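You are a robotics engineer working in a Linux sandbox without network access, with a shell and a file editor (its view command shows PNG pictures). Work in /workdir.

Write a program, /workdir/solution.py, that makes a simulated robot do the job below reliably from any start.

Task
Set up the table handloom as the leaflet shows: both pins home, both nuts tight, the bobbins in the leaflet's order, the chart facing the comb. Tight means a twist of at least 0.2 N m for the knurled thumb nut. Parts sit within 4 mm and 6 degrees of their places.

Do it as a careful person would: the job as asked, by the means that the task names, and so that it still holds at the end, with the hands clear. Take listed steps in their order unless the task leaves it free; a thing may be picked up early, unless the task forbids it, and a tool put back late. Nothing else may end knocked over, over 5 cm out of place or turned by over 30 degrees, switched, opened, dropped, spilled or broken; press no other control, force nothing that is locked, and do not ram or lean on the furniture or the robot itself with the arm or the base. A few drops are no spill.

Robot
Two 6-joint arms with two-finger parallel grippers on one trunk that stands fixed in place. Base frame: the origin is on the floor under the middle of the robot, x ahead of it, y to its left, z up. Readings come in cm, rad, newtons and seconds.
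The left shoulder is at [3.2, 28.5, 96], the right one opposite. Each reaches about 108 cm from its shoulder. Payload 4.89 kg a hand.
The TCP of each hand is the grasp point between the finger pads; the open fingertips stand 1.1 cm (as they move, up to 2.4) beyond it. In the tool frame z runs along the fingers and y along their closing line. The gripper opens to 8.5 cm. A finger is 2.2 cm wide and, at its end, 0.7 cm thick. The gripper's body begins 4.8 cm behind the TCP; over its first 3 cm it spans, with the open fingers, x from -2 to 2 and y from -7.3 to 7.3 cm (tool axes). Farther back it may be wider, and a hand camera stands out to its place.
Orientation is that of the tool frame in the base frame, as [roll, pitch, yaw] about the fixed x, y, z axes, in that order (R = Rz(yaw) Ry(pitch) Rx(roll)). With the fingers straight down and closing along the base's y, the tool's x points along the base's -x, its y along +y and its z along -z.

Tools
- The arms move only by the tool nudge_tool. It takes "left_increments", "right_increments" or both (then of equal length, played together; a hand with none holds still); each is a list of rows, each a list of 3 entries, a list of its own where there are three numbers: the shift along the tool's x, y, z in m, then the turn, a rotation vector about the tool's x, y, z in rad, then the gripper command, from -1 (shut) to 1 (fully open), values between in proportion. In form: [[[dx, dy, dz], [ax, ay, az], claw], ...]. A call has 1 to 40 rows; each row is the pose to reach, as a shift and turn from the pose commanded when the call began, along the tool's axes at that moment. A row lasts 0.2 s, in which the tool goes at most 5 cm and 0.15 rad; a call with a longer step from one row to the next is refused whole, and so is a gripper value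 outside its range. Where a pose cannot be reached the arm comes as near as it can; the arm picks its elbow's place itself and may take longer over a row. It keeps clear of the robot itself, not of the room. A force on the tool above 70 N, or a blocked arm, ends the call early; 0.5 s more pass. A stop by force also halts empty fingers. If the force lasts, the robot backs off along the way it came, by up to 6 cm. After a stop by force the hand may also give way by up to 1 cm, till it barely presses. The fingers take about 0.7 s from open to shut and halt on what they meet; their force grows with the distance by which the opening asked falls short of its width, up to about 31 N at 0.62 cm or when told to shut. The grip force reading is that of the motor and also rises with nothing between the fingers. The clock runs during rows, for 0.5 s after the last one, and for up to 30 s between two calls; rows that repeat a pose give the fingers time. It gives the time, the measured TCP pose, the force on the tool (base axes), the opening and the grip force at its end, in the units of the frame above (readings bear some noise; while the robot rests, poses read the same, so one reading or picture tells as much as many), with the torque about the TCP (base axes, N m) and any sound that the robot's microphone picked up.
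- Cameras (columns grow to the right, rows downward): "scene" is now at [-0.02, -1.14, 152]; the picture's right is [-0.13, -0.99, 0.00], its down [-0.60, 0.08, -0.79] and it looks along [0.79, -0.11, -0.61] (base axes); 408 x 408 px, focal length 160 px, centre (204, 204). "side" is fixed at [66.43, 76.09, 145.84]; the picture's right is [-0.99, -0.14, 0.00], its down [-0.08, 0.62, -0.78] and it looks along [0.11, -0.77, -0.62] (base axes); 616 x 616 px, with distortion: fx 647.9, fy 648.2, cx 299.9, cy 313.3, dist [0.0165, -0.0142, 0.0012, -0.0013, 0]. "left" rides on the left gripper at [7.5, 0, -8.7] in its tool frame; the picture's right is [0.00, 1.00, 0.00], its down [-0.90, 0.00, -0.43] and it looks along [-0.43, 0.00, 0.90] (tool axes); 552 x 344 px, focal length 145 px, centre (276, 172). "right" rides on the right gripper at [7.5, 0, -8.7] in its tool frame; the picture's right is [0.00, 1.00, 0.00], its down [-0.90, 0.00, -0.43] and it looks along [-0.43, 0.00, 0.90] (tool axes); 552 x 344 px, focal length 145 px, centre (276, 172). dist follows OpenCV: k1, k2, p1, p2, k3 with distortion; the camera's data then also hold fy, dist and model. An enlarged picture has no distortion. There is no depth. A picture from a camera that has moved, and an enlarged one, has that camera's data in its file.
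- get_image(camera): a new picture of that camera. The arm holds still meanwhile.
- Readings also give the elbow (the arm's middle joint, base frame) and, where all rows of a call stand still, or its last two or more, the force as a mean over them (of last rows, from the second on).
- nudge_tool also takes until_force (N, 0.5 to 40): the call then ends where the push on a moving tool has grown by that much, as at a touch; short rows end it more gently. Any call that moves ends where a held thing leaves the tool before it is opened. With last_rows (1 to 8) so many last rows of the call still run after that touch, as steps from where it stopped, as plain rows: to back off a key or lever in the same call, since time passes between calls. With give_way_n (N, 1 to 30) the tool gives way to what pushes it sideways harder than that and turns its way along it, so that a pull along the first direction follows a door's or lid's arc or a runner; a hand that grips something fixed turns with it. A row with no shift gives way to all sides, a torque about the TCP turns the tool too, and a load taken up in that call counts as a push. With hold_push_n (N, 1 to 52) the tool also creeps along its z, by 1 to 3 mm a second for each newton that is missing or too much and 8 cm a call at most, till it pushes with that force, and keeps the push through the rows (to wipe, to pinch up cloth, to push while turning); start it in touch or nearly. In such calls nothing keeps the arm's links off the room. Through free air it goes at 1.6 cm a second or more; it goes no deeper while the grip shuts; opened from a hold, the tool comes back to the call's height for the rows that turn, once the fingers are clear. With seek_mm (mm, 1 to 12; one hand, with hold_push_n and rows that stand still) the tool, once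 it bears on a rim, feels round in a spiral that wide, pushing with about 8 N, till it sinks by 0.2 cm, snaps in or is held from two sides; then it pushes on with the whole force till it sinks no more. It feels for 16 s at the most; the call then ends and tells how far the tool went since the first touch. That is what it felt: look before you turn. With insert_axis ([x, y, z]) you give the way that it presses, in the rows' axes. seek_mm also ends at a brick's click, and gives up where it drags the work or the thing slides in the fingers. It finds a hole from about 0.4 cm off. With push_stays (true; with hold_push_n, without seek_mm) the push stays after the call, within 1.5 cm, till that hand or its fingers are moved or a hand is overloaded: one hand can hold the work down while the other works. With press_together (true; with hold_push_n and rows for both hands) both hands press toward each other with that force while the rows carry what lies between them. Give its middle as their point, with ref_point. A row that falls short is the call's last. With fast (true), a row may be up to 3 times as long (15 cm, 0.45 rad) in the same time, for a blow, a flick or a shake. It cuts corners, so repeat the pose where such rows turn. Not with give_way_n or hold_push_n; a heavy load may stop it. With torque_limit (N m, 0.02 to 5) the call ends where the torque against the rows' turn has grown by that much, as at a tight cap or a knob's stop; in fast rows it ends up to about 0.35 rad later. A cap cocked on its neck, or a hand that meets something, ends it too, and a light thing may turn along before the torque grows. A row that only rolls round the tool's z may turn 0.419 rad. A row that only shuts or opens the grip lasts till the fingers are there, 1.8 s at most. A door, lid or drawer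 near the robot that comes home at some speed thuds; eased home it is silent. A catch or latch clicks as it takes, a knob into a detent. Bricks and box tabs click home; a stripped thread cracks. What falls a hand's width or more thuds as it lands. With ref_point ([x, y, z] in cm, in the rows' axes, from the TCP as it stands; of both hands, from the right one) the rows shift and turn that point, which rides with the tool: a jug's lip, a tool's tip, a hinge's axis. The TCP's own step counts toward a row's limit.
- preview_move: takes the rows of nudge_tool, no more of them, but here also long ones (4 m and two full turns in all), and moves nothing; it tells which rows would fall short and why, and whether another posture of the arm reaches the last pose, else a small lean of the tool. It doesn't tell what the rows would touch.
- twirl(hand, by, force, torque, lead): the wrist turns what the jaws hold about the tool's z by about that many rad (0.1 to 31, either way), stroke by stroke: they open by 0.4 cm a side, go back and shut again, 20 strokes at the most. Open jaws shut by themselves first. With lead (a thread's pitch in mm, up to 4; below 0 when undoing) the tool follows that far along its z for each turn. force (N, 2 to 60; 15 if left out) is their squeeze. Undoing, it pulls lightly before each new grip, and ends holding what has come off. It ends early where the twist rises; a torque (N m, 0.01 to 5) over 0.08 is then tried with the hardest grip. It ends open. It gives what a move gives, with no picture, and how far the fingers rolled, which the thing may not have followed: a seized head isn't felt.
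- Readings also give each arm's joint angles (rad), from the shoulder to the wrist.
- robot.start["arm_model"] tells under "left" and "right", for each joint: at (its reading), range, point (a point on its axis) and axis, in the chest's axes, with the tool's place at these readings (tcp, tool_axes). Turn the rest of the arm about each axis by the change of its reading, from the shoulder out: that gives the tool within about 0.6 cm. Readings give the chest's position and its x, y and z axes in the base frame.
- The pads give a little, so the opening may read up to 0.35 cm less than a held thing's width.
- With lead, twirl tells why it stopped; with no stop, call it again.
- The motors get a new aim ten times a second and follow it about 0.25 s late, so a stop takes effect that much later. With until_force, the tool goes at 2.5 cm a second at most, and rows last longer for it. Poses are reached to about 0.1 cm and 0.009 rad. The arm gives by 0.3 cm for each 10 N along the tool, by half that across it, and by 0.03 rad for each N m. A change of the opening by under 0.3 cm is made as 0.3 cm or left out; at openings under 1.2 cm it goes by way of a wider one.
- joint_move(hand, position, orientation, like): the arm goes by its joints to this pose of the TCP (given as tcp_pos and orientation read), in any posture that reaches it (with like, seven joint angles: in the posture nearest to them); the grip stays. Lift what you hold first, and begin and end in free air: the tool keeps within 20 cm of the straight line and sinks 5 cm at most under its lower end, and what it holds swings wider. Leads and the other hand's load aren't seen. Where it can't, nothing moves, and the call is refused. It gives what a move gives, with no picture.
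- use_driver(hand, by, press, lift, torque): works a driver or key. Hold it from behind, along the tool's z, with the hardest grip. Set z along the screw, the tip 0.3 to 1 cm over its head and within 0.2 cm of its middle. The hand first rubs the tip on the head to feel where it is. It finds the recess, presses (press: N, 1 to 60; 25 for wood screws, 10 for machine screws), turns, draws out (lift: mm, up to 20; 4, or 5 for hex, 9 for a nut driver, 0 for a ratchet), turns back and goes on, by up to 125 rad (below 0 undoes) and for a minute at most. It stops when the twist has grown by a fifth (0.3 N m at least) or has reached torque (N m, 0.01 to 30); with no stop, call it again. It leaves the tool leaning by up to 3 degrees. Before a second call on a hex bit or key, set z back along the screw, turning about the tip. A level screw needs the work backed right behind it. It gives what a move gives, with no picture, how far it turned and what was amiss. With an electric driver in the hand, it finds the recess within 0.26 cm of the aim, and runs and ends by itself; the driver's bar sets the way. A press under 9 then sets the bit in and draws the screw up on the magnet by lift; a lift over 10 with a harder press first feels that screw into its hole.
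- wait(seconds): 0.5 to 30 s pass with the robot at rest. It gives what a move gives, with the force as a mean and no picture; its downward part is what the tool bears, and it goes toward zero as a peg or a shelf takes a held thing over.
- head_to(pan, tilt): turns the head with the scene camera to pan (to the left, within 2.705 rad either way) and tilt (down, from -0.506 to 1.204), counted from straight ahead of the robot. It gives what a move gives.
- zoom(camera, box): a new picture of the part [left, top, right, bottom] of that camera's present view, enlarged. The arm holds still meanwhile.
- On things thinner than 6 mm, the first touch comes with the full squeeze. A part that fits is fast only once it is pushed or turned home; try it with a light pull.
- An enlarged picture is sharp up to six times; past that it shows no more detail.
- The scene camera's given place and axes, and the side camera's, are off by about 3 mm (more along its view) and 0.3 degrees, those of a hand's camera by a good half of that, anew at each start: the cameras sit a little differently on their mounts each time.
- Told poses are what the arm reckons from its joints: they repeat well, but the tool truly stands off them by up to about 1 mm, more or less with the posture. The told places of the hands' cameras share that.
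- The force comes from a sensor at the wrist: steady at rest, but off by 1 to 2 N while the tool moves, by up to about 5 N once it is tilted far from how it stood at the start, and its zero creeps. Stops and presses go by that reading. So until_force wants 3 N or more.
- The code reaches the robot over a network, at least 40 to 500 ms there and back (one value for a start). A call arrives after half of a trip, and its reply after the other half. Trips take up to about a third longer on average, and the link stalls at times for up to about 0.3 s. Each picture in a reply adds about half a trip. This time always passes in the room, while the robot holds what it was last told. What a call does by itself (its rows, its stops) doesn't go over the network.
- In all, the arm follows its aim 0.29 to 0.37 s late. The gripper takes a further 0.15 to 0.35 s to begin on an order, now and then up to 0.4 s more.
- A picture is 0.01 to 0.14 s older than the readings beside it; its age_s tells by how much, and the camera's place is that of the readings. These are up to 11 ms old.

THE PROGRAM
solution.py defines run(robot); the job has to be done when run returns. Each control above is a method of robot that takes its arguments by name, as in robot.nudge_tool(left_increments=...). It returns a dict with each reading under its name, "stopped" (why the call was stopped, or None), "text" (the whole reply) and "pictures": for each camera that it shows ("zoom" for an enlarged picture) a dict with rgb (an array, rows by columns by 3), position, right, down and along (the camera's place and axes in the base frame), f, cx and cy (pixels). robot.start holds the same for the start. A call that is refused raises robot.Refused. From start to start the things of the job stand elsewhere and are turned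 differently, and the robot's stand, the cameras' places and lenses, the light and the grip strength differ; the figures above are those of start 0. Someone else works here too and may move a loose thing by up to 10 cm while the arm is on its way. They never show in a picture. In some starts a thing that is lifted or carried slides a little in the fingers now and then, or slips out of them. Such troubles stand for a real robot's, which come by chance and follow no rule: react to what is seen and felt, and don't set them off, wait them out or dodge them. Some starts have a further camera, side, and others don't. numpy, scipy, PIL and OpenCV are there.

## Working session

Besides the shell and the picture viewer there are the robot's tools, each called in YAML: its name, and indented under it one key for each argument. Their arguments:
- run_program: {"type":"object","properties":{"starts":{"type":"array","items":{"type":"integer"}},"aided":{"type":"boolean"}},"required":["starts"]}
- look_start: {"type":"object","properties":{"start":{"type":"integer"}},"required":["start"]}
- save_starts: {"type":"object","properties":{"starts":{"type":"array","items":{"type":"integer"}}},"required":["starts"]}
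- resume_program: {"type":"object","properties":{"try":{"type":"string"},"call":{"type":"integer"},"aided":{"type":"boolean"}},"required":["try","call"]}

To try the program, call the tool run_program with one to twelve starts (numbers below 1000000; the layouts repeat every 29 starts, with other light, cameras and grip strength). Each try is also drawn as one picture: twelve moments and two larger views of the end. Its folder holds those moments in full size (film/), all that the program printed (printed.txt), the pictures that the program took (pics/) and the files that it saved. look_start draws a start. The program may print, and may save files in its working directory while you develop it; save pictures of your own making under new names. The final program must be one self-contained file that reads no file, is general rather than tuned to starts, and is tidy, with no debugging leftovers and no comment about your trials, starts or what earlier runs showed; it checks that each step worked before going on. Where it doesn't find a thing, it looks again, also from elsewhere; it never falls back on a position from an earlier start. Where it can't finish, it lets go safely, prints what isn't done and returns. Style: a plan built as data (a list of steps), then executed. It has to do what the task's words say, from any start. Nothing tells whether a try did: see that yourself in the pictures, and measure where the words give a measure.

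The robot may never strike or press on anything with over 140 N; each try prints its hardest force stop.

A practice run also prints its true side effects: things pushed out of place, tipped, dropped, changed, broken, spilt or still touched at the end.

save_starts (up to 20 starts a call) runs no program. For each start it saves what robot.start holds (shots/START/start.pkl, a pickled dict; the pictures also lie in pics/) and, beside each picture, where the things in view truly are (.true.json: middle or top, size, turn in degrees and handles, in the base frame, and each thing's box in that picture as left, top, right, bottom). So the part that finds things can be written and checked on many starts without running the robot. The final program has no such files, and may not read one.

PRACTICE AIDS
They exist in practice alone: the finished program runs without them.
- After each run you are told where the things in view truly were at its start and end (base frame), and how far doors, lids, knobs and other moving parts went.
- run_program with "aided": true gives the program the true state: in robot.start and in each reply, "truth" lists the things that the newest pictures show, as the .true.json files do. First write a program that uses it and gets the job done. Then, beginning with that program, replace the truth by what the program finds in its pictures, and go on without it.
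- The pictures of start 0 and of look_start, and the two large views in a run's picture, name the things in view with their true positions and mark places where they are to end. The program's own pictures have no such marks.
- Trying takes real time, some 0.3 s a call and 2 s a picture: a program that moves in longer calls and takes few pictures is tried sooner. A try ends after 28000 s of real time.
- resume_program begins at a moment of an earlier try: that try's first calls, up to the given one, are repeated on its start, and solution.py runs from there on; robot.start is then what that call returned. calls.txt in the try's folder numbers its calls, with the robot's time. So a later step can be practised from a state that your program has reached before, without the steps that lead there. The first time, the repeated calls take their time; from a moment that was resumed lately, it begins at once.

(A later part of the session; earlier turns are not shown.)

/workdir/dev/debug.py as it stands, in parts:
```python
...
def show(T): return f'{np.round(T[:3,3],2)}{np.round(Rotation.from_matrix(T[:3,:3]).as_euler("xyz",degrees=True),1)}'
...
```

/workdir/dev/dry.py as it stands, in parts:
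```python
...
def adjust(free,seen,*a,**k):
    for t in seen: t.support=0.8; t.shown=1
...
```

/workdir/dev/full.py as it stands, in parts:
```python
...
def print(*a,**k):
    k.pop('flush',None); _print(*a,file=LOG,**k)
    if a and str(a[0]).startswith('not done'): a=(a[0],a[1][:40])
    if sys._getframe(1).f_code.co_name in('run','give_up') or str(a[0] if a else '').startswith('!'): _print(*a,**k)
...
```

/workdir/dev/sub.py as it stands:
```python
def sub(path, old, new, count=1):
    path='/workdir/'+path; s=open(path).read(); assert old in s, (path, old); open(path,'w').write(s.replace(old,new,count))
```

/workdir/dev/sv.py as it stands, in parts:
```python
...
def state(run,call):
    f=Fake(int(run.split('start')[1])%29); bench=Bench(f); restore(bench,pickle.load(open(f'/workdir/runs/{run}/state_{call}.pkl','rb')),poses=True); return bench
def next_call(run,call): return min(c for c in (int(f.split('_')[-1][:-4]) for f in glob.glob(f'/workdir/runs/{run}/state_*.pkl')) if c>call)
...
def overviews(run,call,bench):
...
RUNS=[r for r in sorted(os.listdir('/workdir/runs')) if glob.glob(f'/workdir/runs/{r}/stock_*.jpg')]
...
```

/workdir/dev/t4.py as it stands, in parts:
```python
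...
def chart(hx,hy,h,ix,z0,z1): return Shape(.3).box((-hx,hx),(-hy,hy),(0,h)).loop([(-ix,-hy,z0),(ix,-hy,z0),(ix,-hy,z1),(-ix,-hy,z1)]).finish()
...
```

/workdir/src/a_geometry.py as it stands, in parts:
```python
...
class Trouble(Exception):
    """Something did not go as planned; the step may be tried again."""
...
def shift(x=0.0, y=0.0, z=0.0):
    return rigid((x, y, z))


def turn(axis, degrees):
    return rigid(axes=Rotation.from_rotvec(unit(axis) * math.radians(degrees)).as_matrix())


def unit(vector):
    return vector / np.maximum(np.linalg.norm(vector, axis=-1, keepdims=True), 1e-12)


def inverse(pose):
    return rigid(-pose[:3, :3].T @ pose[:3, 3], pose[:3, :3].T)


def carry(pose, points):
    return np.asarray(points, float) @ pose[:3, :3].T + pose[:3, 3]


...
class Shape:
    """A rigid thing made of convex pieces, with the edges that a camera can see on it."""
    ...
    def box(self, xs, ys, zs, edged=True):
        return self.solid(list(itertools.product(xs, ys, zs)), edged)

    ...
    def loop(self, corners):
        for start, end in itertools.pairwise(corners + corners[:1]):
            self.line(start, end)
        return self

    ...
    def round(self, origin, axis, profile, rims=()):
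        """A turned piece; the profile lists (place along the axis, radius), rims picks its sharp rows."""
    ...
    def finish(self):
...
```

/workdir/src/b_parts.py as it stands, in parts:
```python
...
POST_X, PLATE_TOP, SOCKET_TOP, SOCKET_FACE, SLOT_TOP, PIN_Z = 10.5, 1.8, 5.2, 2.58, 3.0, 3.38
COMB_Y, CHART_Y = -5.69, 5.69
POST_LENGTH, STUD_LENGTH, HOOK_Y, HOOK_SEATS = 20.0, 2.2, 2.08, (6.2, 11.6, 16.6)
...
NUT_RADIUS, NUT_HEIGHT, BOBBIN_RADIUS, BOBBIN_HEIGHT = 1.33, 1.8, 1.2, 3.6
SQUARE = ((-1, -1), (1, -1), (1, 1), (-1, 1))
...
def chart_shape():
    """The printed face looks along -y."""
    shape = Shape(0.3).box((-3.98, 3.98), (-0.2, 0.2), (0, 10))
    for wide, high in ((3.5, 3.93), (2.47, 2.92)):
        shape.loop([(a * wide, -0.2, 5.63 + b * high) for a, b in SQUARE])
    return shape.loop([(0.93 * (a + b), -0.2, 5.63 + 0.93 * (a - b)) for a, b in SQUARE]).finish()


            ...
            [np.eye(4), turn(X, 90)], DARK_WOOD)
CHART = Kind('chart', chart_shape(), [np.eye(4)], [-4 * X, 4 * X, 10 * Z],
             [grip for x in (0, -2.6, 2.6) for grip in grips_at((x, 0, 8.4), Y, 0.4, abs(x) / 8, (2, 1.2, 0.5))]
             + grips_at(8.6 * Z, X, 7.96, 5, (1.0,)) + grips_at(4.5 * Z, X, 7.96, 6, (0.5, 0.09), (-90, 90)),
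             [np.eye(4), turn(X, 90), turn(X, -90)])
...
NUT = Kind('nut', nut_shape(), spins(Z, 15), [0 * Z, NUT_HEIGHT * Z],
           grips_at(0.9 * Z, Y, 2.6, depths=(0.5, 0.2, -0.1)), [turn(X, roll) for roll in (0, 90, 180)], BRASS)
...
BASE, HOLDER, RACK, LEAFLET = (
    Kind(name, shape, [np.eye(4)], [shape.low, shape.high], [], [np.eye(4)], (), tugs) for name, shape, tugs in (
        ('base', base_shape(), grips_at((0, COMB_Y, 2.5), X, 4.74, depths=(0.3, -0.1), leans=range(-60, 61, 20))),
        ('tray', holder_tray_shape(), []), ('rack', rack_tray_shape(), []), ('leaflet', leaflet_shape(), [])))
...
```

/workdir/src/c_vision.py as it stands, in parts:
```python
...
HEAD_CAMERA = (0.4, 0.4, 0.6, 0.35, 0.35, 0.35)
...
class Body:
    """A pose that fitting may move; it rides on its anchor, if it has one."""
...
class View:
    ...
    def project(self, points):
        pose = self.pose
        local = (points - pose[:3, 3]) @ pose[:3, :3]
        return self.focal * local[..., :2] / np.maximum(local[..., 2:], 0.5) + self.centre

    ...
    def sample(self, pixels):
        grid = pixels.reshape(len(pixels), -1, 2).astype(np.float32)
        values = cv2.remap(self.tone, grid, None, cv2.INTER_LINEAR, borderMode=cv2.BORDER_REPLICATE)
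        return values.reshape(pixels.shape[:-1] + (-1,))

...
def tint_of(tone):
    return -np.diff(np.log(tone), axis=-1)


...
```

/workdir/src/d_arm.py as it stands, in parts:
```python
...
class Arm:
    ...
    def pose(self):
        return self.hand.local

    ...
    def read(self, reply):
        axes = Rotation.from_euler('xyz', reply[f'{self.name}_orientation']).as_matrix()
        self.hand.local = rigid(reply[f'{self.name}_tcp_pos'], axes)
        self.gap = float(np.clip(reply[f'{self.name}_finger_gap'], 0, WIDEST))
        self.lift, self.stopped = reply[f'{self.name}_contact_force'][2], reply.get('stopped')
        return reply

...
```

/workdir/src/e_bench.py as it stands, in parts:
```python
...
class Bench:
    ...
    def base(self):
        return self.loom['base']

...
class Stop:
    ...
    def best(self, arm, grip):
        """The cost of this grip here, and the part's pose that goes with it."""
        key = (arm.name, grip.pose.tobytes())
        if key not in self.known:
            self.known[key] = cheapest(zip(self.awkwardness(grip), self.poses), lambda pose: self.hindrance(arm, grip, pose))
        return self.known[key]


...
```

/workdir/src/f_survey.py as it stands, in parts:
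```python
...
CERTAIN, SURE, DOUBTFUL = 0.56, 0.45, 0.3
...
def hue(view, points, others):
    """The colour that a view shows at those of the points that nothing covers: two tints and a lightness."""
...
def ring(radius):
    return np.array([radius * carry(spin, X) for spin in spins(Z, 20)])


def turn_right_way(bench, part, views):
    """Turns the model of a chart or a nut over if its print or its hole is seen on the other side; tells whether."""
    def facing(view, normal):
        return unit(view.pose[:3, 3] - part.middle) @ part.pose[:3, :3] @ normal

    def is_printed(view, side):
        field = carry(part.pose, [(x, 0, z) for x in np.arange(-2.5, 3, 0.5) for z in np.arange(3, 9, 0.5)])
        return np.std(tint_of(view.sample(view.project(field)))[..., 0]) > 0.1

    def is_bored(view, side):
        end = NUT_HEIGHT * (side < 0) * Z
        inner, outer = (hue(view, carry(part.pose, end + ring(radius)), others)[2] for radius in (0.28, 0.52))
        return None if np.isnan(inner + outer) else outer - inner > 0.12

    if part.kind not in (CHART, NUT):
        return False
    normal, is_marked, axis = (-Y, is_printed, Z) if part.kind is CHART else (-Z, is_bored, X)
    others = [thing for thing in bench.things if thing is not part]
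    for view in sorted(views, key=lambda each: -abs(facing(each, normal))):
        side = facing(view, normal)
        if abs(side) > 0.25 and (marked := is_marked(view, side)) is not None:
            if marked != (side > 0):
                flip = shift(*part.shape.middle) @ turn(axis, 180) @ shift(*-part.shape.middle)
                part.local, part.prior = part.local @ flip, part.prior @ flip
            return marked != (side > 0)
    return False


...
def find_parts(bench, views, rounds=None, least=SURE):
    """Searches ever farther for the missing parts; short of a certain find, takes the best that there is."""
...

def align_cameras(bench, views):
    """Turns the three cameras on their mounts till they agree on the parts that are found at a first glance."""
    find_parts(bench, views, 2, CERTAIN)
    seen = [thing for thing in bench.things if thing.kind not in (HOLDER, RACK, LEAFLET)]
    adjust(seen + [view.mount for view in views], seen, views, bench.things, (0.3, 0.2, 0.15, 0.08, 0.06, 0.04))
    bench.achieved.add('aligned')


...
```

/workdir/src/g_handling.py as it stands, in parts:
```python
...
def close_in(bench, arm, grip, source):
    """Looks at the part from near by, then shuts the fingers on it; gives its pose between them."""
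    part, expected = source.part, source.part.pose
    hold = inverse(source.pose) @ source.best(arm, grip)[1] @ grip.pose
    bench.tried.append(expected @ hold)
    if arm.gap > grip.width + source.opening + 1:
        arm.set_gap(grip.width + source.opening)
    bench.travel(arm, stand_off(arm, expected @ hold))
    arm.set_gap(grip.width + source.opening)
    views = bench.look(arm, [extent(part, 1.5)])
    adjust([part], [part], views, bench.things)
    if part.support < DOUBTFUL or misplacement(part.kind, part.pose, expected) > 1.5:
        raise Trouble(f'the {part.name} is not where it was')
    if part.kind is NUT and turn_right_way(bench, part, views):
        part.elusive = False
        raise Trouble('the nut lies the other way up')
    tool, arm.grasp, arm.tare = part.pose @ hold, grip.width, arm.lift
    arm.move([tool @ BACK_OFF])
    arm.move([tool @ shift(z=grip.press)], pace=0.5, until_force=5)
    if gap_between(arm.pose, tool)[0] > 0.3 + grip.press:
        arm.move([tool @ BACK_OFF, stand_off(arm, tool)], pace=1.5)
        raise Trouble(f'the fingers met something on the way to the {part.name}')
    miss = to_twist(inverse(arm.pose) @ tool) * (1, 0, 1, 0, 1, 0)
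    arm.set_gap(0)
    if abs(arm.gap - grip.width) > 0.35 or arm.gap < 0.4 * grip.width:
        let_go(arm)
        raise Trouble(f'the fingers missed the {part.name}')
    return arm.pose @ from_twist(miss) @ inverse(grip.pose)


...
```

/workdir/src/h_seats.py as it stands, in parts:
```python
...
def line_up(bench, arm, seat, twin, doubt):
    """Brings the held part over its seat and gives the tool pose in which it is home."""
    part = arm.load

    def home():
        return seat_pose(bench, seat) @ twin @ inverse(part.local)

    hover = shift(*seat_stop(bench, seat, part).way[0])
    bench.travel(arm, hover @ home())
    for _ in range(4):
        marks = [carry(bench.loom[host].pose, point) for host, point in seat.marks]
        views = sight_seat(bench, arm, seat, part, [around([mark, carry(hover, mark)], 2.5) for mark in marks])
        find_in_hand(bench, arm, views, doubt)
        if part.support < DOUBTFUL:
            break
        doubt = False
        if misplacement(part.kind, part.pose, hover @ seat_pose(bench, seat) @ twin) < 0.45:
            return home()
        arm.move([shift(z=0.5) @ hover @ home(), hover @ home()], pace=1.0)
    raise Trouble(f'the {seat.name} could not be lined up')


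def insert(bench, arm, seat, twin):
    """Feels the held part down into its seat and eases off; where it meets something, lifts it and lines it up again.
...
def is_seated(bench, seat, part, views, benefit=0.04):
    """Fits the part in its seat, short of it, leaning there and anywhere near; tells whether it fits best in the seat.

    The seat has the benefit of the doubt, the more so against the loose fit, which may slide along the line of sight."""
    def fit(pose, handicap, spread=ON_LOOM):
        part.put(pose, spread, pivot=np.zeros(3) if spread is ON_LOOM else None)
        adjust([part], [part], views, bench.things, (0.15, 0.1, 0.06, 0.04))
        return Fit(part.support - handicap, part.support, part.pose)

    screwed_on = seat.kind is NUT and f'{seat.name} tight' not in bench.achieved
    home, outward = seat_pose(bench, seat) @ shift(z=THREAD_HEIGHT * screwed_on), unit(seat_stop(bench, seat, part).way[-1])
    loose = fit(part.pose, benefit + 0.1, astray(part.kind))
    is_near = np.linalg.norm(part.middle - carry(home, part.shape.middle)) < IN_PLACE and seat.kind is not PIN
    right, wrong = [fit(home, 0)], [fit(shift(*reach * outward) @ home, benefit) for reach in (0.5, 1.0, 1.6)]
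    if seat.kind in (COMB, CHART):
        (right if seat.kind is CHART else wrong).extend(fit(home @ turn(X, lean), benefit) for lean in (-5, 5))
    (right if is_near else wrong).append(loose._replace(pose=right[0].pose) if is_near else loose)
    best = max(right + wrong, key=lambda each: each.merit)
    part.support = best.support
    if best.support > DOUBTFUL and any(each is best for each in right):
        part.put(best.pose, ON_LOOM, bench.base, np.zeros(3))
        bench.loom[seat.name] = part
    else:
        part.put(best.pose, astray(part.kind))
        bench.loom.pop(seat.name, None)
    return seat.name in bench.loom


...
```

View /tmp/a.png

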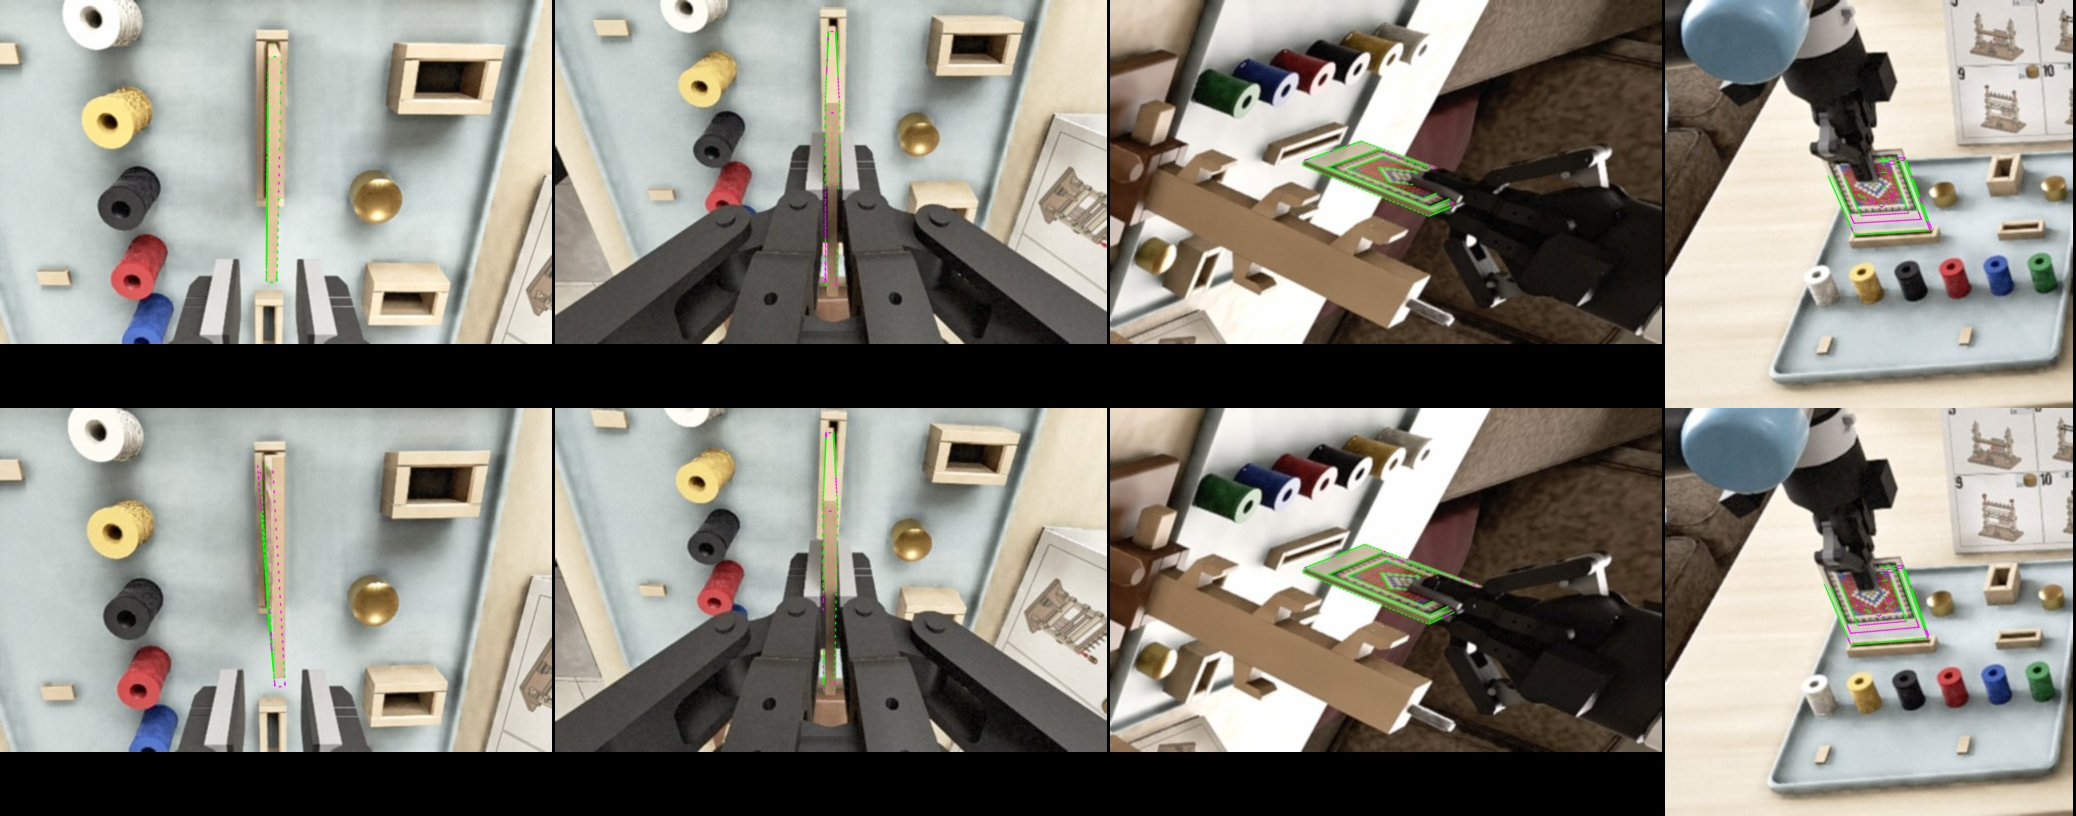

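```bash
cd /workdir && grep -A8 "== put the chart" runs/028_start326/log.txt | cut -c1-170 | head -20; grep -A18 "== put the chart" runs/028_start326/log.txt | grep "fit\|find_in\|pic" | cut -c1-170; python3 -c "
import cv2,numpy as np
def crop(f,x0,x1,y0,y1): return cv2.resize(cv2.imread(f)[y0:y1,x0:x1],None,fx=3,fy=3,interpolation=cv2.INTER_CUBIC)
a=crop('runs/032_start413/fit030.jpg',1110+130,1110+310,110,280)
b=crop('runs/032_start413/fit033.jpg',1110+110,1110+290,70,240)
c=crop('runs/032_start413/fit035.jpg',1110+110,1110+290,70,240)
cv2.imwrite('/tmp/a.png',np.hstack([a,b,c]))"
```

```text
== put the chart in place call 148 t209.4 cpu40
 > close_in t209.4 left
  fit27 chart 0.71/1.2 d[-0.04 -0.19 -0.01][-0.1 -0.  -0. ]
  t223.7 left -> [77.   39.28 83.41][179.8  -0.   90.2] err[ 0.03  0.01 -0.01] F[0.1, 0.1, 0.8] gap1.76 
 > find_in_hand t227.8 left
  find_in_hand chart None support 0.72 moved [-0.01  0.17 -0.02] 0.6deg [0.72 0.71 0.7  0.53 0.49 0.5  0.49]
  pic28
  weight chart 0.7
 > line_up t227.8 left chart
  fit27 chart 0.71/1.2 d[-0.04 -0.19 -0.01][-0.1 -0.  -0. ]
 > find_in_hand t227.8 left
  find_in_hand chart None support 0.72 moved [-0.01  0.17 -0.02] 0.6deg [0.72 0.71 0.7  0.53 0.49 0.5  0.49]
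  pic28
  fit29 base 0.65/5.9 d[-0.03  0.06 -0.04][-0.  -0.1  0.1]; chart 0.78/5.4 d[-0.01  0.06 -0.02][-0.4  0.  -0.1]
 > find_in_hand t234.7 left
  find_in_hand chart None support 0.78 moved [ 0.  0. -0.] 0.0deg [0.78 0.78 0.78 0.52 0.46 0.46 0.47]
  fit30 base 0.62/7.0 d[ 0.02 -0.21 -0.  ][-0.1 -0.  -0.1]; chart 0.73/6.1 d[-0.03 -0.22 -0.  ][-0.1 -0.6 -0.5]
  fit31 beam 0.74/1.6 d[-0.15  0.01  0.21][-7.  -0.3  0. ]
```

View /tmp/a.png

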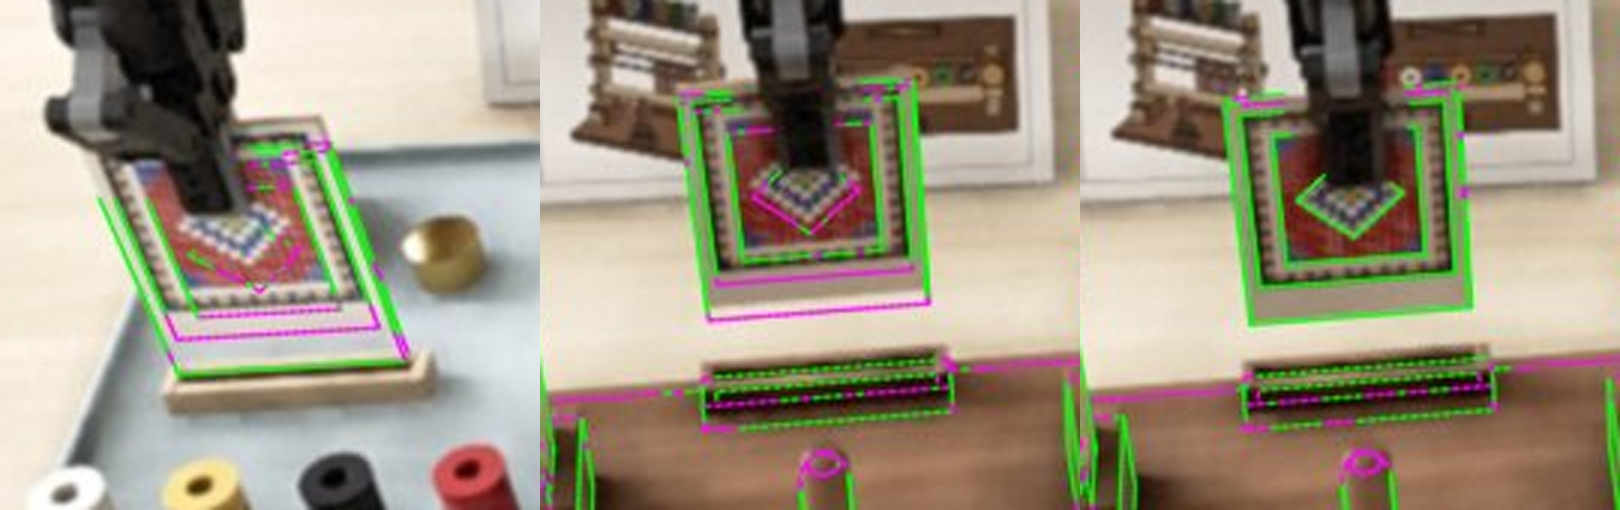

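```bash
cd /workdir && cat dev/base.py | head -30; cat dev/s8.py; cat dev/sv.py
```

```text
import sys,glob,os
sys.path.insert(0,'/workdir/dev')
for _f in sorted(glob.glob('/workdir/src/*.py'))+['/workdir/dev/debug.py']: exec(compile(open(_f).read(),_f,'exec'),globals())
from geo import hcat,vcat,save,ortho
def small(a,s): return cv2.resize(a,None,fx=s,fy=s,interpolation=cv2.INTER_AREA)
class Replay:
    def __init__(s,f): s.start,s.log=pickle.load(open(f,'rb')); s.i=0
    def __getattr__(s,name):
        def call(**k):
            n,_,r=s.log[s.i]; s.i+=1; assert n==name,(n,name,s.i)
            return dict(r,pictures={c:dict(p,rgb=cv2.imdecode(p['rgb'],-1)) for c,p in r['pictures'].items()})
        return call
def logged_views(run):
    """bench restored from state.pkl, and the views of the log (tiles joined)"""
    rp=Replay(f'/workdir/runs/{run}/log.pkl'); bench=Bench(rp); restore(bench,pickle.load(open(f'/workdir/runs/{run}/state.pkl','rb')))
    cams={c.name:c for c in [a.camera for a in bench.arms]+[bench.head]}; groups=[]
    for n,k,r in rp.log:
        if n=='nudge_tool':
            for a in bench.arms: a.read(r)
            groups.append(None)
        if n=='zoom':
            p=dict(r['pictures']['zoom']); p['rgb']=cv2.imdecode(p['rgb'],-1)
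            if groups[-1] and groups[-1][0]==k['camera'] and abs(groups[-1][1][0]['f']-p['f'])<1: groups[-1][1].append(p)
            else: groups.append((k['camera'],[p],bench.limbs()))
    views=[]
    for cam,tiles,limbs in filter(None,groups):
        cols=sum(abs(t['cy']-tiles[0]['cy'])<5 for t in tiles)
        rgb=joined([joined([t['rgb'] for t in tiles[i:i+cols]],1) for i in range(0,len(tiles),cols)],0)
        views.append(View(dict(tiles[0],rgb=rgb),cams[cam].mount,limbs)); views[-1].name=cam
    return bench,views,rp.start.get('truth')
exec(open('/workdir/dev/sv.py').read())
from multiprocessing import Pool
def job(r):
    b=state(r,6); ov=overviews(r,6,b); CANDS.clear()
    views=ov[0]; t0=time.process_time(); find_fixtures(b,views); align_cameras(b,views); find_parts(b,views)
    out=f'{r[-3:]} {time.process_time()-t0:.0f}s {missing(b) or ""} '+' '.join(f'{t.name[:2]}{t.support*100:.0f}' for t in b.things if t.kind in(RAIL,BEAM,ROD,PIN))
    out+=' '+' '.join(f'{t.name[:2]}{k}{d}' for t in b.things[4:] for k,d in depths(b,t).items() if d<-.2 and not (k=='rack' and t.shape.reach>10))
    return out+''.join(rejected(b,.55))
with Pool(2) as p:
    for o in p.imap(job,[r for r in RUNS if r[:3] in('021','022','028') and (len(sys.argv)<2 or r[-3:] in sys.argv)]): print(o,flush=True)
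# replay of stored surveys: overviews(run, call) -> bench, list of view triples
exec(open('/workdir/dev/base.py').read())
from fake import Fake
from PIL import Image
import warnings; warnings.simplefilter('ignore')
QUIET[0]=1
def zooms(run):
    calls=[l.split() for l in open(f'/workdir/runs/{run}/calls.txt') if l[:1].isdigit()]
    files=sorted(glob.glob(f'/workdir/runs/{run}/pics/*_zoom.json'),key=lambda f:int(os.path.basename(f).split('_')[0]))
    zs=[int(c[0]) for c in calls if c[-1]=='zoom']; zs=zs[len(zs)-len(files):]
    return dict(zip(zs,files))
def stock_calls(run): return sorted(int(f.split('_')[-1][:-4]) for f in glob.glob(f'/workdir/runs/{run}/stock_*.jpg'))
def state(run,call):
    f=Fake(int(run.split('start')[1])%29); bench=Bench(f); restore(bench,pickle.load(open(f'/workdir/runs/{run}/state_{call}.pkl','rb')),poses=True); return bench
def next_call(run,call): return min(c for c in (int(f.split('_')[-1][:-4]) for f in glob.glob(f'/workdir/runs/{run}/state_*.pkl')) if c>call)
def follows(g,d):
    w,h=Image.open(d['file']).size
    return abs(g[-1]['cx']-d['cx']-w)<4 and abs(g[-1]['cy']-d['cy'])<4 or abs(g[0]['cx']-d['cx'])<4 and abs(g[-1]['cy']-d['cy']-h)<4
def overviews(run,call,bench):
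    Zs=zooms(run); end=next_call(run,call); groups=[]
    for c in range(call+1,end+1):
        if c in Zs:
            d=json.load(open(Zs[c])); d['file']=Zs[c][:-4]+'png'
            if groups and math.dist(groups[-1][0]['position'],d['position'])<.1 and abs(groups[-1][0]['f']-d['f'])<1.5 and groups[-1][-1]['call']==c-1 and follows(groups[-1],d): groups[-1].append(d)
            else: groups.append([d])
            d['call']=c
    groups=[g for g in groups if len(g)>1]; out=[]
    for i in range(0,len(groups)-2,3):
        pics=[]
        for tiles in groups[i:i+3]:
            cols=sum(abs(t['cy']-tiles[0]['cy'])<5 for t in tiles); ims=[np.array(Image.open(t['file']).convert('RGB')) for t in tiles]
            pics.append(dict(tiles[0],rgb=joined([joined(ims[k:k+cols],1) for k in range(0,len(ims),cols)],0)))
        limbs=[l for a,p in zip(bench.arms,pics) for l in a.limbs(told_pose(p)@inverse(LENS))]
        out.append([View(p,c.mount,limbs) for p,c in zip(pics,[a.camera for a in bench.arms]+[bench.head])])
    return out
def draw(bench,views,name,things=None,w=1700):
    things=things or bench.things
    cv2.imwrite(name,np.vstack([np.pad(i,((0,2),(0,max(0,w-i.shape[1])),(0,0)))[:,:w] for i in [overlay(v,[s for t in things for s in [Sighting(v,t,bench.things)] if len(s.points) and not s.match(0.08)]) for v in views]])[...,::-1],[cv2.IMWRITE_JPEG_QUALITY,85])
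def crop(bench,views,things,r=6,size=260):
    rows=[]
    for t in things:
        row=[]
        for v in views:
            s=Sighting(v,t,bench.things); 
            if len(s.points): s.match(0.08)
            c=v.project(t.middle); h=max(r,1.2*t.shape.reach)*v.focal/np.linalg.norm(t.middle-v.pose[:3,3]); up=size/(2*h)
            im=overlay(v,[s] if len(s.points) else [],up); M=np.float32([[1,0,size/2-c[0]*up],[0,1,size/2-c[1]*up]]); row.append(cv2.warpAffine(im,M,(size,size)))
        cv2.putText(row[0],f'{t.name} {t.support:.2f}',(3,14),0,.5,(255,0,0),1); rows.append(np.hstack(row))
    return rows
RUNS=[r for r in sorted(os.listdir('/workdir/runs')) if glob.glob(f'/workdir/runs/{r}/stock_*.jpg')]
NAMES={'base':'base','pin':'pin','upright':'upright','beam':'beam','rail':'head rail','rod':'rod','bobbin':'bobbin','chart':'chart','comb':'comb','nut':'nut','beater':'comb'}
def kind_of(t): return next((v for k,v in NAMES.items() if k in t['name']),None)
def layout_truth(s):
    out=[]
    for d in os.listdir('/workdir/shots'):
        if int(d)%29==s%29:
            for f in glob.glob(f'/workdir/shots/{d}/pics/*.true.json'):
                for t in json.load(open(f))['things']:
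                    if not any(o['name']==t['name'] and math.dist(o['centre'],t['centre'])<1 for o in out): out.append(t)
    return out
def depths(b,t):
    out={}
    for o in [b.surroundings]+b.things:
        if o is not t:
            p=inverse(o.pose)@t.pose; d=min(o.shape.room(t.shape,p,.5),o.shape.clearance(carry(p,t.shape.core)).min())
            if d<-.1: out[o.name[:5]]=round(float(d),2)
    return out
CANDS=[]; _appraise=appraise
def appraise(b,t,v):
    m=_appraise(b,t,v); CANDS.append((m,t)); return m
def rejected(b,least=.5):
    return [f'\n     x {t.name} m{m:.2f} s{t.support:.2f}/{t.shown:.1f} {t.middle.round(1)} tilt{angle_between(t.pose[:3,2],Z):.0f} {t.colour} {depths(b,t)}' for m,t in sorted(CANDS,key=lambda p:-p[0]) if m>least and t not in b.things and not any(o.kind is t.kind and math.dist(o.middle,t.middle)<1 for o in b.things)]
```

```bash
cd /workdir && cat > dev/c1.py <<'E'
# per run: support of each overview camera after the first survey, and what a wide refit of each mount would give
exec(open('/workdir/dev/sv.py').read())
from multiprocessing import Pool
def sup(b,seen,v):
    adjust([Body(np.eye(4))],seen,[v],b.things,(0.08,)); return np.mean([t.support for t in seen if t.shown>.5])
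def job(r):
    b0=state(r,6); ov=overviews(r,6,b0); b=state(r,next_call(r,6)); views=ov[-1]
    for v,c in zip(views,[a.camera for a in b.arms]+[b.head]): v.mount=c.mount
    seen=[t for t in b.things if t.kind not in (HOLDER,RACK,LEAFLET)]; s=[sup(b,seen,v) for v in views]
    v=views[2]; m=v.mount.pose.copy(); p0=v.project(b.base.middle); best=[]
    for a,c in itertools.product((-.4,0,.4),repeat=2):
        v.mount=Body(m@turn(X,a)@turn(Y,c),HEAD_CAMERA); adjust([v.mount],seen,[v],b.things,(0.3,0.15,0.08))
        best.append((sup(b,seen,v),np.linalg.norm(v.project(b.base.middle)-p0)*110/v.focal))
    return f'{r[-3:]} {np.round(s,2)} head {show(m)} best {max(best)[0]:.2f} moved {max(best)[1]:.2f}'
with Pool(2) as p:
    for o in p.imap(job,[r for r in RUNS if r[:3] in('028','031','032')]): print(o,flush=True)
E
OMP_NUM_THREADS=1 timeout 550 python3 dev/c1.py 2>&1 | tail -40
```

```text
317 [0.66 0.7  0.74] head [ 0.2   0.06 -0.16][ 0.1 -0.3 -0.2] best 0.74 moved 0.00
318 [0.72 0.68 0.74] head [-0.14  0.16  0.04][-0.  -0.2  0.5] best 0.74 moved 0.00
319 [0.7  0.75 0.75] head [0.24 0.27 0.01][ 0.1 -0.3 -0.1] best 0.76 moved 0.00
320 [0.67 0.69 0.72] head [0.46 0.13 0.04][0.  0.1 0.1] best 0.72 moved 0.00
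321 [0.7  0.68 0.73] head [0.01 0.33 0.06][0.4 0.3 0.3] best 0.73 moved 0.00
322 [0.64 0.71 0.71] head [ 0.35  0.3  -0.71][0.3 0.2 0.2] best 0.71 moved 0.00
323 [0.73 0.72 0.77] head [-0.09  0.22 -0.23][-0.2  0.3  0.1] best 0.77 moved 0.00
324 [0.75 0.67 0.78] head [-0.05  0.26  0.58][0.1 0.  0.4] best 0.78 moved 0.00
325 [0.76 0.72 0.77] head [ 0.04 -0.02 -0.21][ 0.1  0.1 -0.1] best 0.77 moved 0.00
326 [0.67 0.58 0.77] head [-0.14  0.33 -0.25][-0.2 -0.3 -0.1] best 0.77 moved 0.00
340 [0.59 0.56 0.7 ] head [ 0.12  0.5  -0.43][-0.2  0.3  0.1] best 0.70 moved 0.04
342 [0.63 0.73 0.73] head [ 0.18  0.31 -0.41][ 0.1  0.1 -0. ] best 0.73 moved 0.00
400 [0.63 0.75 0.71] head [ 0.14  0.17 -0.28][0.1 0.1 0.3] best 0.71 moved 0.00
401 [0.73 0.66 0.75] head [-0.04  0.06  0.14][0.2 0.3 0.1] best 0.75 moved 0.00
402 [0.72 0.65 0.77] head [-0.19  0.2   0.22][ 0.   0.1 -0.1] best 0.77 moved 0.00
403 [0.71 0.59 0.73] head [-0.35  0.14 -0.08][ 0.2 -0.  -0.1] best 0.73 moved 0.00
404 [0.76 0.64 0.72] head [ 0.24  0.57 -0.01][ 0.2 -0.3 -0.1] best 0.72 moved 0.00
405 [0.71 0.73 0.75] head [-0.03  0.43  0.2 ][ 0.2 -0.1  0.2] best 0.75 moved 0.00
406 [0.65 0.56 0.75] head [-0.3   0.12  0.08][ 0.2 -0.2  0.1] best 0.75 moved 0.00
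407 [0.68 0.66 0.69] head [ 0.11  0.03 -1.34][-0.1 -0.2  0.1] best 0.69 moved 0.00
408 [0.7  0.63 0.73] head [-0.05  0.76  0.27][ 0.1  0.3 -0.1] best 0.73 moved 0.01
409 [0.62 0.7  0.75] head [ 0.25  0.11 -0.66][ 0.1 -0.1  0.4] best 0.75 moved 0.00
410 [0.68 0.73 0.75] head [-0.08  0.07 -0.98][-0.  -0.  -0.2] best 0.75 moved 0.00
411 [0.68 0.65 0.75] head [-0.12  0.25  0.1 ][0.1 0.1 0.1] best 0.75 moved 0.00
412 [0.72 0.71 0.77] head [0.15 0.13 0.04][ 0.3 -0.   0. ] best 0.77 moved 0.00
413 [0.73 0.67 0.42] head [ 0.48 -0.36 -0.6 ][-0.4 -0.4  0.6] best 0.71 moved 0.71
414 [0.68 0.71 0.71] head [ 0.07  0.1  -0.12][ 0.3 -0.2  0.1] best 0.71 moved 0.00
415 [0.71 0.69 0.74] head [-0.26  0.36  0.3 ][0.1 0.4 0.1] best 0.74 moved 0.00
416 [0.68 0.72 0.73] head [0.08 0.05 0.18][0.2 0.4 0.2] best 0.73 moved 0.00
417 [0.65 0.69 0.73] head [-0.21  0.38  0.07][0.3 0.1 0. ] best 0.73 moved 0.00
418 [0.72 0.73 0.73] head [-0.02  0.09 -0.31][0.1 0.1 0.3] best 0.73 moved 0.00
419 [0.75 0.75 0.74] head [ 0.18  0.45 -0.18][-0.   0.1 -0.2] best 0.74 moved 0.00
420 [0.68 0.67 0.74] head [-0.12  0.65 -0.46][-0.  -0.1  0.1] best 0.74 moved 0.00
421 [0.71 0.69 0.73] head [-0.21  0.61 -0.35][-0.1  0.1 -0.2] best 0.73 moved 0.00
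```

```bash
cd /workdir && dev/L 032_start417 "== inspect" 40 190 | grep -v "fit.*bobbin" | head -30; grep -l "is_seated comb False" runs/*/log.txt; grep -h -B1 -A1 "is_seated comb False" runs/0[23]*/log.txt | grep -v "fit.*bobbin"| cut -c1-170
```

```text
== inspect the loom call 591 t1463.7 cpu124
  fit84 base 0.61/7.3 d[ 0.15 -0.08  0.02][-0.  -0.1 -0.1]; upright 0.69/7.1 d[ 0.16 -0.07  0.  ][-0.  -0.1  0.4]; upright 0.73/6.8 d[ 0.15 -0.08  0.02][-0.3  0.2 -0.1]; pin 0.76/6.0 d[ 0.22
  is_seated comb False support 0.65 moved [ 0.15 -0.04 -0.01] 4.5deg [0.67 0.47 0.43 0.34 0.33 0.65 0.31]
inspect the loom: the comb has tipped in its slot
== find the parts and read the leaflet call 595 t1469.4 cpu125
== put the comb in place call 613 t1476.4 cpu127
  fit85 base 0.57/7.3 d[ 0.13 -0.19 -0.01][ 0. -0.  0.]; comb 0.64/6.9 d[ 0.09 -0.15 -0.1 ][ 0.3  0.1 -0.6]
  is_seated comb False support 0.61 moved [ 0.01 -0.    0.03] 0.7deg [0.64 0.39 0.38 0.26 0.26 0.61 0.28]
 > close_in t1486.0 left
  fit86 comb 0.62/2.3 d[-0.1   0.17 -0.03][0.2 1.1 0.1]
  t1497.8 left -> [70.65 -0.38 83.2 ][-179.9   23.3  170.7] err[-0.02  0.07 -0.03] F[0.5, 0.3, -1.9] gap3.04 
 > find_in_hand t1502.8 left
  find_in_hand comb None support 0.68 moved [ 0.03 -0.05  0.08] 0.9deg [0.68 0.69 0.69 0.31 0.31 0.4 ]
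  pic87
  weight comb 1.0
 > line_up t1502.8 left comb
  fit88 base 0.56/6.9 d[-0.2   0.21  0.06][ 0.1 -0.  -0.1]; comb 0.76/5.4 d[-0.13  0.04  0.04][ 0. -0.  0.]
 > find_in_hand t1504.8 left
  find_in_hand comb None support 0.76 moved [-0. -0.  0.] 0.0deg [0.76 0.76 0.76 0.34 0.29 0.38 0.33]
  t1510.2 left -> [69.95 -0.21 83.  ][-180.    29.2  170.8] err[ 0.02 -0.03  0.09] F[0.3, 0.6, -0.2] gap1.6 
  fit89 base 0.50/7.0 d[ 0.09 -0.03 -0.07][-0.  -0.   0.1]; comb 0.63/6.7 d[ 0.02 -0.01 -0.14][0.3 0.1 0.1]
  is_seated comb True support 0.62 moved [-0.   -0.    0.04] 0.1deg [0.63 0.62 0.39 0.34 0.33 0.32 0.44]
== inspect the loom call 639 t1515.3 cpu130
  fit90 base 0.61/7.3 d[ 0.1   0.05 -0.02][ 0.  -0.  -0.1]; upright 0.69/7.1 d[ 0.11  0.05 -0.01][ 0.1 -0.  -0. ]; upright 0.74/6.8 d[ 0.1   0.06 -0.02][ 0.1 -0.1 -0.1]; pin 0.77/6.0 d[ 0.11
  is_seated comb True support 0.63 moved [-0.    0.    0.02] 0.1deg [0.64 0.63 0.44 0.37 0.36 0.34 0.46]
the loom is set up
end call 643 t1520.9 cpu132
runs/032_start417/log.txt
  is_seated comb False support 0.65 moved [ 0.15 -0.04 -0.01] 4.5deg [0.67 0.47 0.43 0.34 0.33 0.65 0.31]
inspect the loom: the comb has tipped in its slot
--
  fit85 base 0.57/7.3 d[ 0.13 -0.19 -0.01][ 0. -0.  0.]; comb 0.64/6.9 d[ 0.09 -0.15 -0.1 ][ 0.3  0.1 -0.6]
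  is_seated comb False support 0.61 moved [ 0.01 -0.    0.03] 0.7deg [0.64 0.39 0.38 0.26 0.26 0.61 0.28]
 > close_in t1486.0 left
```

```bash
cd /workdir && cp -r src bak/src_032 && cat > /tmp/e.py <<'E'
import sys; sys.path.insert(0,'dev')
from sub import sub
s=open('src/f_survey.py').read()
a=s.index('def turn_right_way'); b=s.index('def appraise')
s=s[:a]+'''def facing(view, part, normal):
    """How squarely a view looks at the side of a part that has this normal: from 1 down to -1 for its back."""
    return unit(view.pose[:3, 3] - part.middle) @ part.pose[:3, :3] @ normal


def half_turn(axis, point):
    return shift(*point) @ turn(axis, 180) @ shift(*-point)


def is_printed(bench, chart, view):
    """Whether the side of the chart that is in view bears the print."""
    field = carry(chart.pose, [(x, 0, z) for x in np.arange(-2.5, 3, 0.5) for z in np.arange(3, 9, 0.5)])
    return np.std(tint_of(view.sample(view.project(field)))[..., 0]) > 0.1


def is_bored(bench, nut, view):
    """Whether the end of the nut that is in view has the hole; None where a lit wall of the hole might hide it."""
    squareness, others = facing(view, nut, Z), [thing for thing in bench.things if thing is not nut]
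    end = NUT_HEIGHT * (squareness > 0) * Z
    inner, outer = (hue(view, carry(nut.pose, end + ring(radius)), others)[2] for radius in (0.28, 0.52))
    if outer - inner > 0.12:
        return True
    return False if abs(squareness) > 0.75 and np.isfinite(inner + outer) else None


def is_turned_over(bench, part, views):
    """Whether the print of a chart or the hole of a nut is seen on the other side than its model has it."""
    normal, is_marked = (-Y, is_printed) if part.kind is CHART else (-Z, is_bored)
    for view in sorted(views, key=lambda each: -abs(facing(each, part, normal))):
        side = facing(view, part, normal)
        if abs(side) > 0.25 and (marked := is_marked(bench, part, view)) is not None:
            return marked != (side > 0)
    return False


def end_for_end(bench, chart, views):
    """The turn, if any, that makes the print and the margins of the chart fit clearly better upside down."""
    views = [view for view in views if facing(view, chart, -Y) > 0.25]
    others, fits = [thing for thing in bench.things if thing is not chart], []
    for flip in [np.eye(4)] + [half_turn(Y, height * Z) for height in (CHART_HEIGHT / 2, PRINT_MIDDLE)]:
        copy = Body(chart.pose @ flip, (0.3, 0.3, 0.3, 2, 2, 2), chart.shape)
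        adjust([copy], [copy], views, others)
        fits.append((copy.support, inverse(chart.pose) @ copy.pose))
    support, flip = max(fits[1:], key=lambda fit: fit[0])
    return flip if support > max(fits[0][0] + 0.03, SURE) else None


def turn_right_way(bench, part, views):
    """Turns the model of a chart or a nut if the views show the thing the other way round; tells whether."""
    def turn_by(flip):
        part.local, part.prior = part.local @ flip, part.prior @ flip
        part.pivot = carry(inverse(flip), part.pivot)

    before = part.local
    if part.kind in (CHART, NUT) and is_turned_over(bench, part, views):
        turn_by(half_turn(Z if part.kind is CHART else X, part.shape.middle))
    if part.kind is CHART and (flip := end_for_end(bench, part, views)) is not None:
        turn_by(flip)
    return part.local is not before


'''+s[b:]
open('src/f_survey.py','w').write(s)
sub('src/f_survey.py','''def align_cameras(bench, views):
    """Turns the three cameras on their mounts till they agree on the parts that are found at a first glance."""
    find_parts(bench, views, 2, CERTAIN)
    seen = [thing for thing in bench.things if thing.kind not in (HOLDER, RACK, LEAFLET)]
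''','''def aim_camera(bench, view, seen):
    """Fits a camera's mount from several tilts, and keeps the fit in which its view bears these things out best."""
    mount, start, fits = view.mount, view.mount.local, []
    for tilt, pan in itertools.product((0, -0.45, 0.45), repeat=2):
        mount.local = start @ turn(X, tilt) @ turn(Y, pan)
        adjust([mount], seen, [view], bench.things, (0.3, 0.15, 0.08))
        fits.append((sum(thing.support * thing.shown for thing in seen), mount.local))
    mount.local = max(fits, key=lambda fit: fit[0])[1]


def align_cameras(bench, views):
    """Turns the three cameras on their mounts till they agree on the parts that are found at a first glance."""
    find_parts(bench, views, 2, CERTAIN)
    seen = [thing for thing in bench.things if thing.kind not in (HOLDER, RACK, LEAFLET)]
    aim_camera(bench, views[-1], seen)
''')
sub('src/b_parts.py','''    shape = Shape(0.3).box((-3.98, 3.98), (-0.2, 0.2), (0, 10))
    for wide, high in ((3.5, 3.93), (2.47, 2.92)):
        shape.loop([(a * wide, -0.2, 5.63 + b * high) for a, b in SQUARE])
    return shape.loop([(0.93 * (a + b), -0.2, 5.63 + 0.93 * (a - b)) for a, b in SQUARE]).finish()''',
'''    shape = Shape(0.3).box((-3.98, 3.98), (-0.2, 0.2), (0, CHART_HEIGHT))
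    for wide, high in ((3.5, 3.93), (2.47, 2.92)):
        shape.loop([(a * wide, -0.2, PRINT_MIDDLE + b * high) for a, b in SQUARE])
    return shape.loop([(0.93 * (a + b), -0.2, PRINT_MIDDLE + 0.93 * (a - b)) for a, b in SQUARE]).finish()''')
sub('src/b_parts.py','COMB_Y, CHART_Y = -5.69, 5.69','COMB_Y, CHART_Y, CHART_HEIGHT, PRINT_MIDDLE = -5.69, 5.69, 10.0, 5.63')
sub('src/b_parts.py','[-4 * X, 4 * X, 10 * Z]','[-4 * X, 4 * X, CHART_HEIGHT * Z]')
sub('src/g_handling.py','''    if part.kind is NUT and turn_right_way(bench, part, views):
        part.elusive = False
        raise Trouble('the nut lies the other way up')''','''    if turn_right_way(bench, part, views):
        part.elusive = False
        raise Trouble(f'the {part.name} lies the other way round')''')
sub('src/h_seats.py','''        if part.support < DOUBTFUL:
            break
        doubt = False''','''        if part.support < DOUBTFUL or part.kind is CHART and turn_right_way(bench, part, views):
            break
        doubt = False''')
sub('src/h_seats.py','if best.support > DOUBTFUL and any(','if best.support > SURE and any(')
E
python3 /tmp/e.py; sed -n 1,30p dev/s9.py; cat dev/n3.py | head -30
```

```text
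exec(open('/workdir/dev/sv.py').read())
from multiprocessing import Pool
def job(a):
    r,c=a.split('/'); c=int(c)
    try:
        b=state(r,c); b.achieved.add('aligned'); CANDS.clear()
        for t in b.things:
            if t.colour is not None and len(np.ravel(t.colour))!=3: t.colour=None
        for arm in b.arms:
            if arm.has_dropped:
                arm.load.put(arm.load.pose, ASTRAY); b.lose(arm.load); arm.load=None
        ov=overviews(r,c,b); out=f'== {a} {len(ov)} overviews'
        for views in ov:
            t0=time.process_time(); check_stock(b,views); find_fixtures(b,views); before=list(b.things); m=missing(b); find_parts(b,views)
            new=[t for t in b.things if t not in before]
            out+=f'\n  {time.process_time()-t0:.0f}s sought {m} left {missing(b)} '+' '.join(f'\n   + {t.name} s{t.support:.2f}/{t.shown:.1f} {t.middle.round(1)} tilt{angle_between(t.pose[:3,2],Z):.0f} {t.colour} {depths(b,t)}' for t in new)
            if new: cv2.imwrite(f'/workdir/v/s9_{r[-3:]}_{c}.jpg',np.vstack(crop(b,views,new,size=200))[...,::-1])
            if not missing(b): break
        return out+''.join(rejected(b,.45)[:4])
    except Exception: return a+traceback.format_exc()
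with Pool(2) as p:
    for o in p.imap(job,sys.argv[1:]): print(o,flush=True)
exec(open('/workdir/dev/v.py').read())
import warnings; warnings.simplefilter('ignore'); QUIET[0]=1
def meas(b,nut,v):
    others=[t for t in b.things if t is not nut]; side=unit(v.pose[:3,3]-nut.middle)@nut.pose[:3,2]
    return side,[hue(v,carry(nut.pose,NUT_HEIGHT*(side>0)*Z+ring(r)),others)[2] for r in(.1,.22,.3,.4,.5,.58,.7,.8)]
def tile(nut,v,txt):
    im=(255*(np.clip(v.tone**2-6,0,255)/255)**.7).astype(np.uint8); c=v.project(nut.middle); h=max(3,int(2.2*v.focal/np.linalg.norm(nut.middle-v.pose[:3,3])))
    im=cv2.resize(cv2.getRectSubPix(im,(2*h,2*h),tuple(map(float,c))),(150,150),interpolation=cv2.INTER_CUBIC); cv2.putText(im,txt,(2,12),0,.42,(255,0,0),1); return im
tiles=[]
run='028_start324'; L=open(f'/workdir/runs/{run}/log.txt').read().split('\n'); n=0
for i,l in enumerate(L):
    if l.startswith(' > line_up') and 'nut' in l and L[i+1].startswith('  fit') and n<3:
        n+=1; b,views,free,seen=load_fit(run,int(L[i+1].split()[0][3:])); adjust(free,seen,views,b.things); nut=next(t for t in free if t.kind is NUT)
        s,a=meas(b,nut,views[0]); print('hand',f'{s:.2f}',np.array(a)); tiles.append(tile(nut,views[0],'hand'))
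for k in (62,63,64):
    b,views,free,seen=load_fit(run,k); adjust(free,seen,views,b.things); nut=next((t for t in free if t.kind is NUT),None)
    if nut: s,a=meas(b,nut,views[0]); print(k,f'{s:.2f}',np.array(a)); tiles.append(tile(nut,views[0],str(k)))
exec(open('/workdir/dev/sv.py').read().replace("exec(open('/workdir/dev/base.py').read())",''))
for a in ['028_start323/380','028_start324/311','028_start324/440','028_start340/464','021_start209/392']:
    r,c=a.split('/'); c=int(c); b=state(r,c); b.achieved.add('aligned')
    for arm in b.arms:
        if arm.has_dropped: arm.load.put(arm.load.pose, ASTRAY); b.lose(arm.load); arm.load=None
    views=overviews(r,c,b)[0]; check_stock(b,views); before=list(b.things); find_parts(b,views,2)
    for nut in [t for t in b.things if t not in before and t.kind is NUT]:
        for v in views: s,m=meas(b,nut,v); print(a,f'{s:.2f}',np.array(m)); tiles.append(tile(nut,v,f'{a[9:]} {s:.2f}'))
tiles+=[0*tiles[0]]*(-len(tiles)%10)
cv2.imwrite('/workdir/v/a.jpg',np.vstack([np.hstack(tiles[i:i+10]) for i in range(0,len(tiles),10)])[...,::-1])
```

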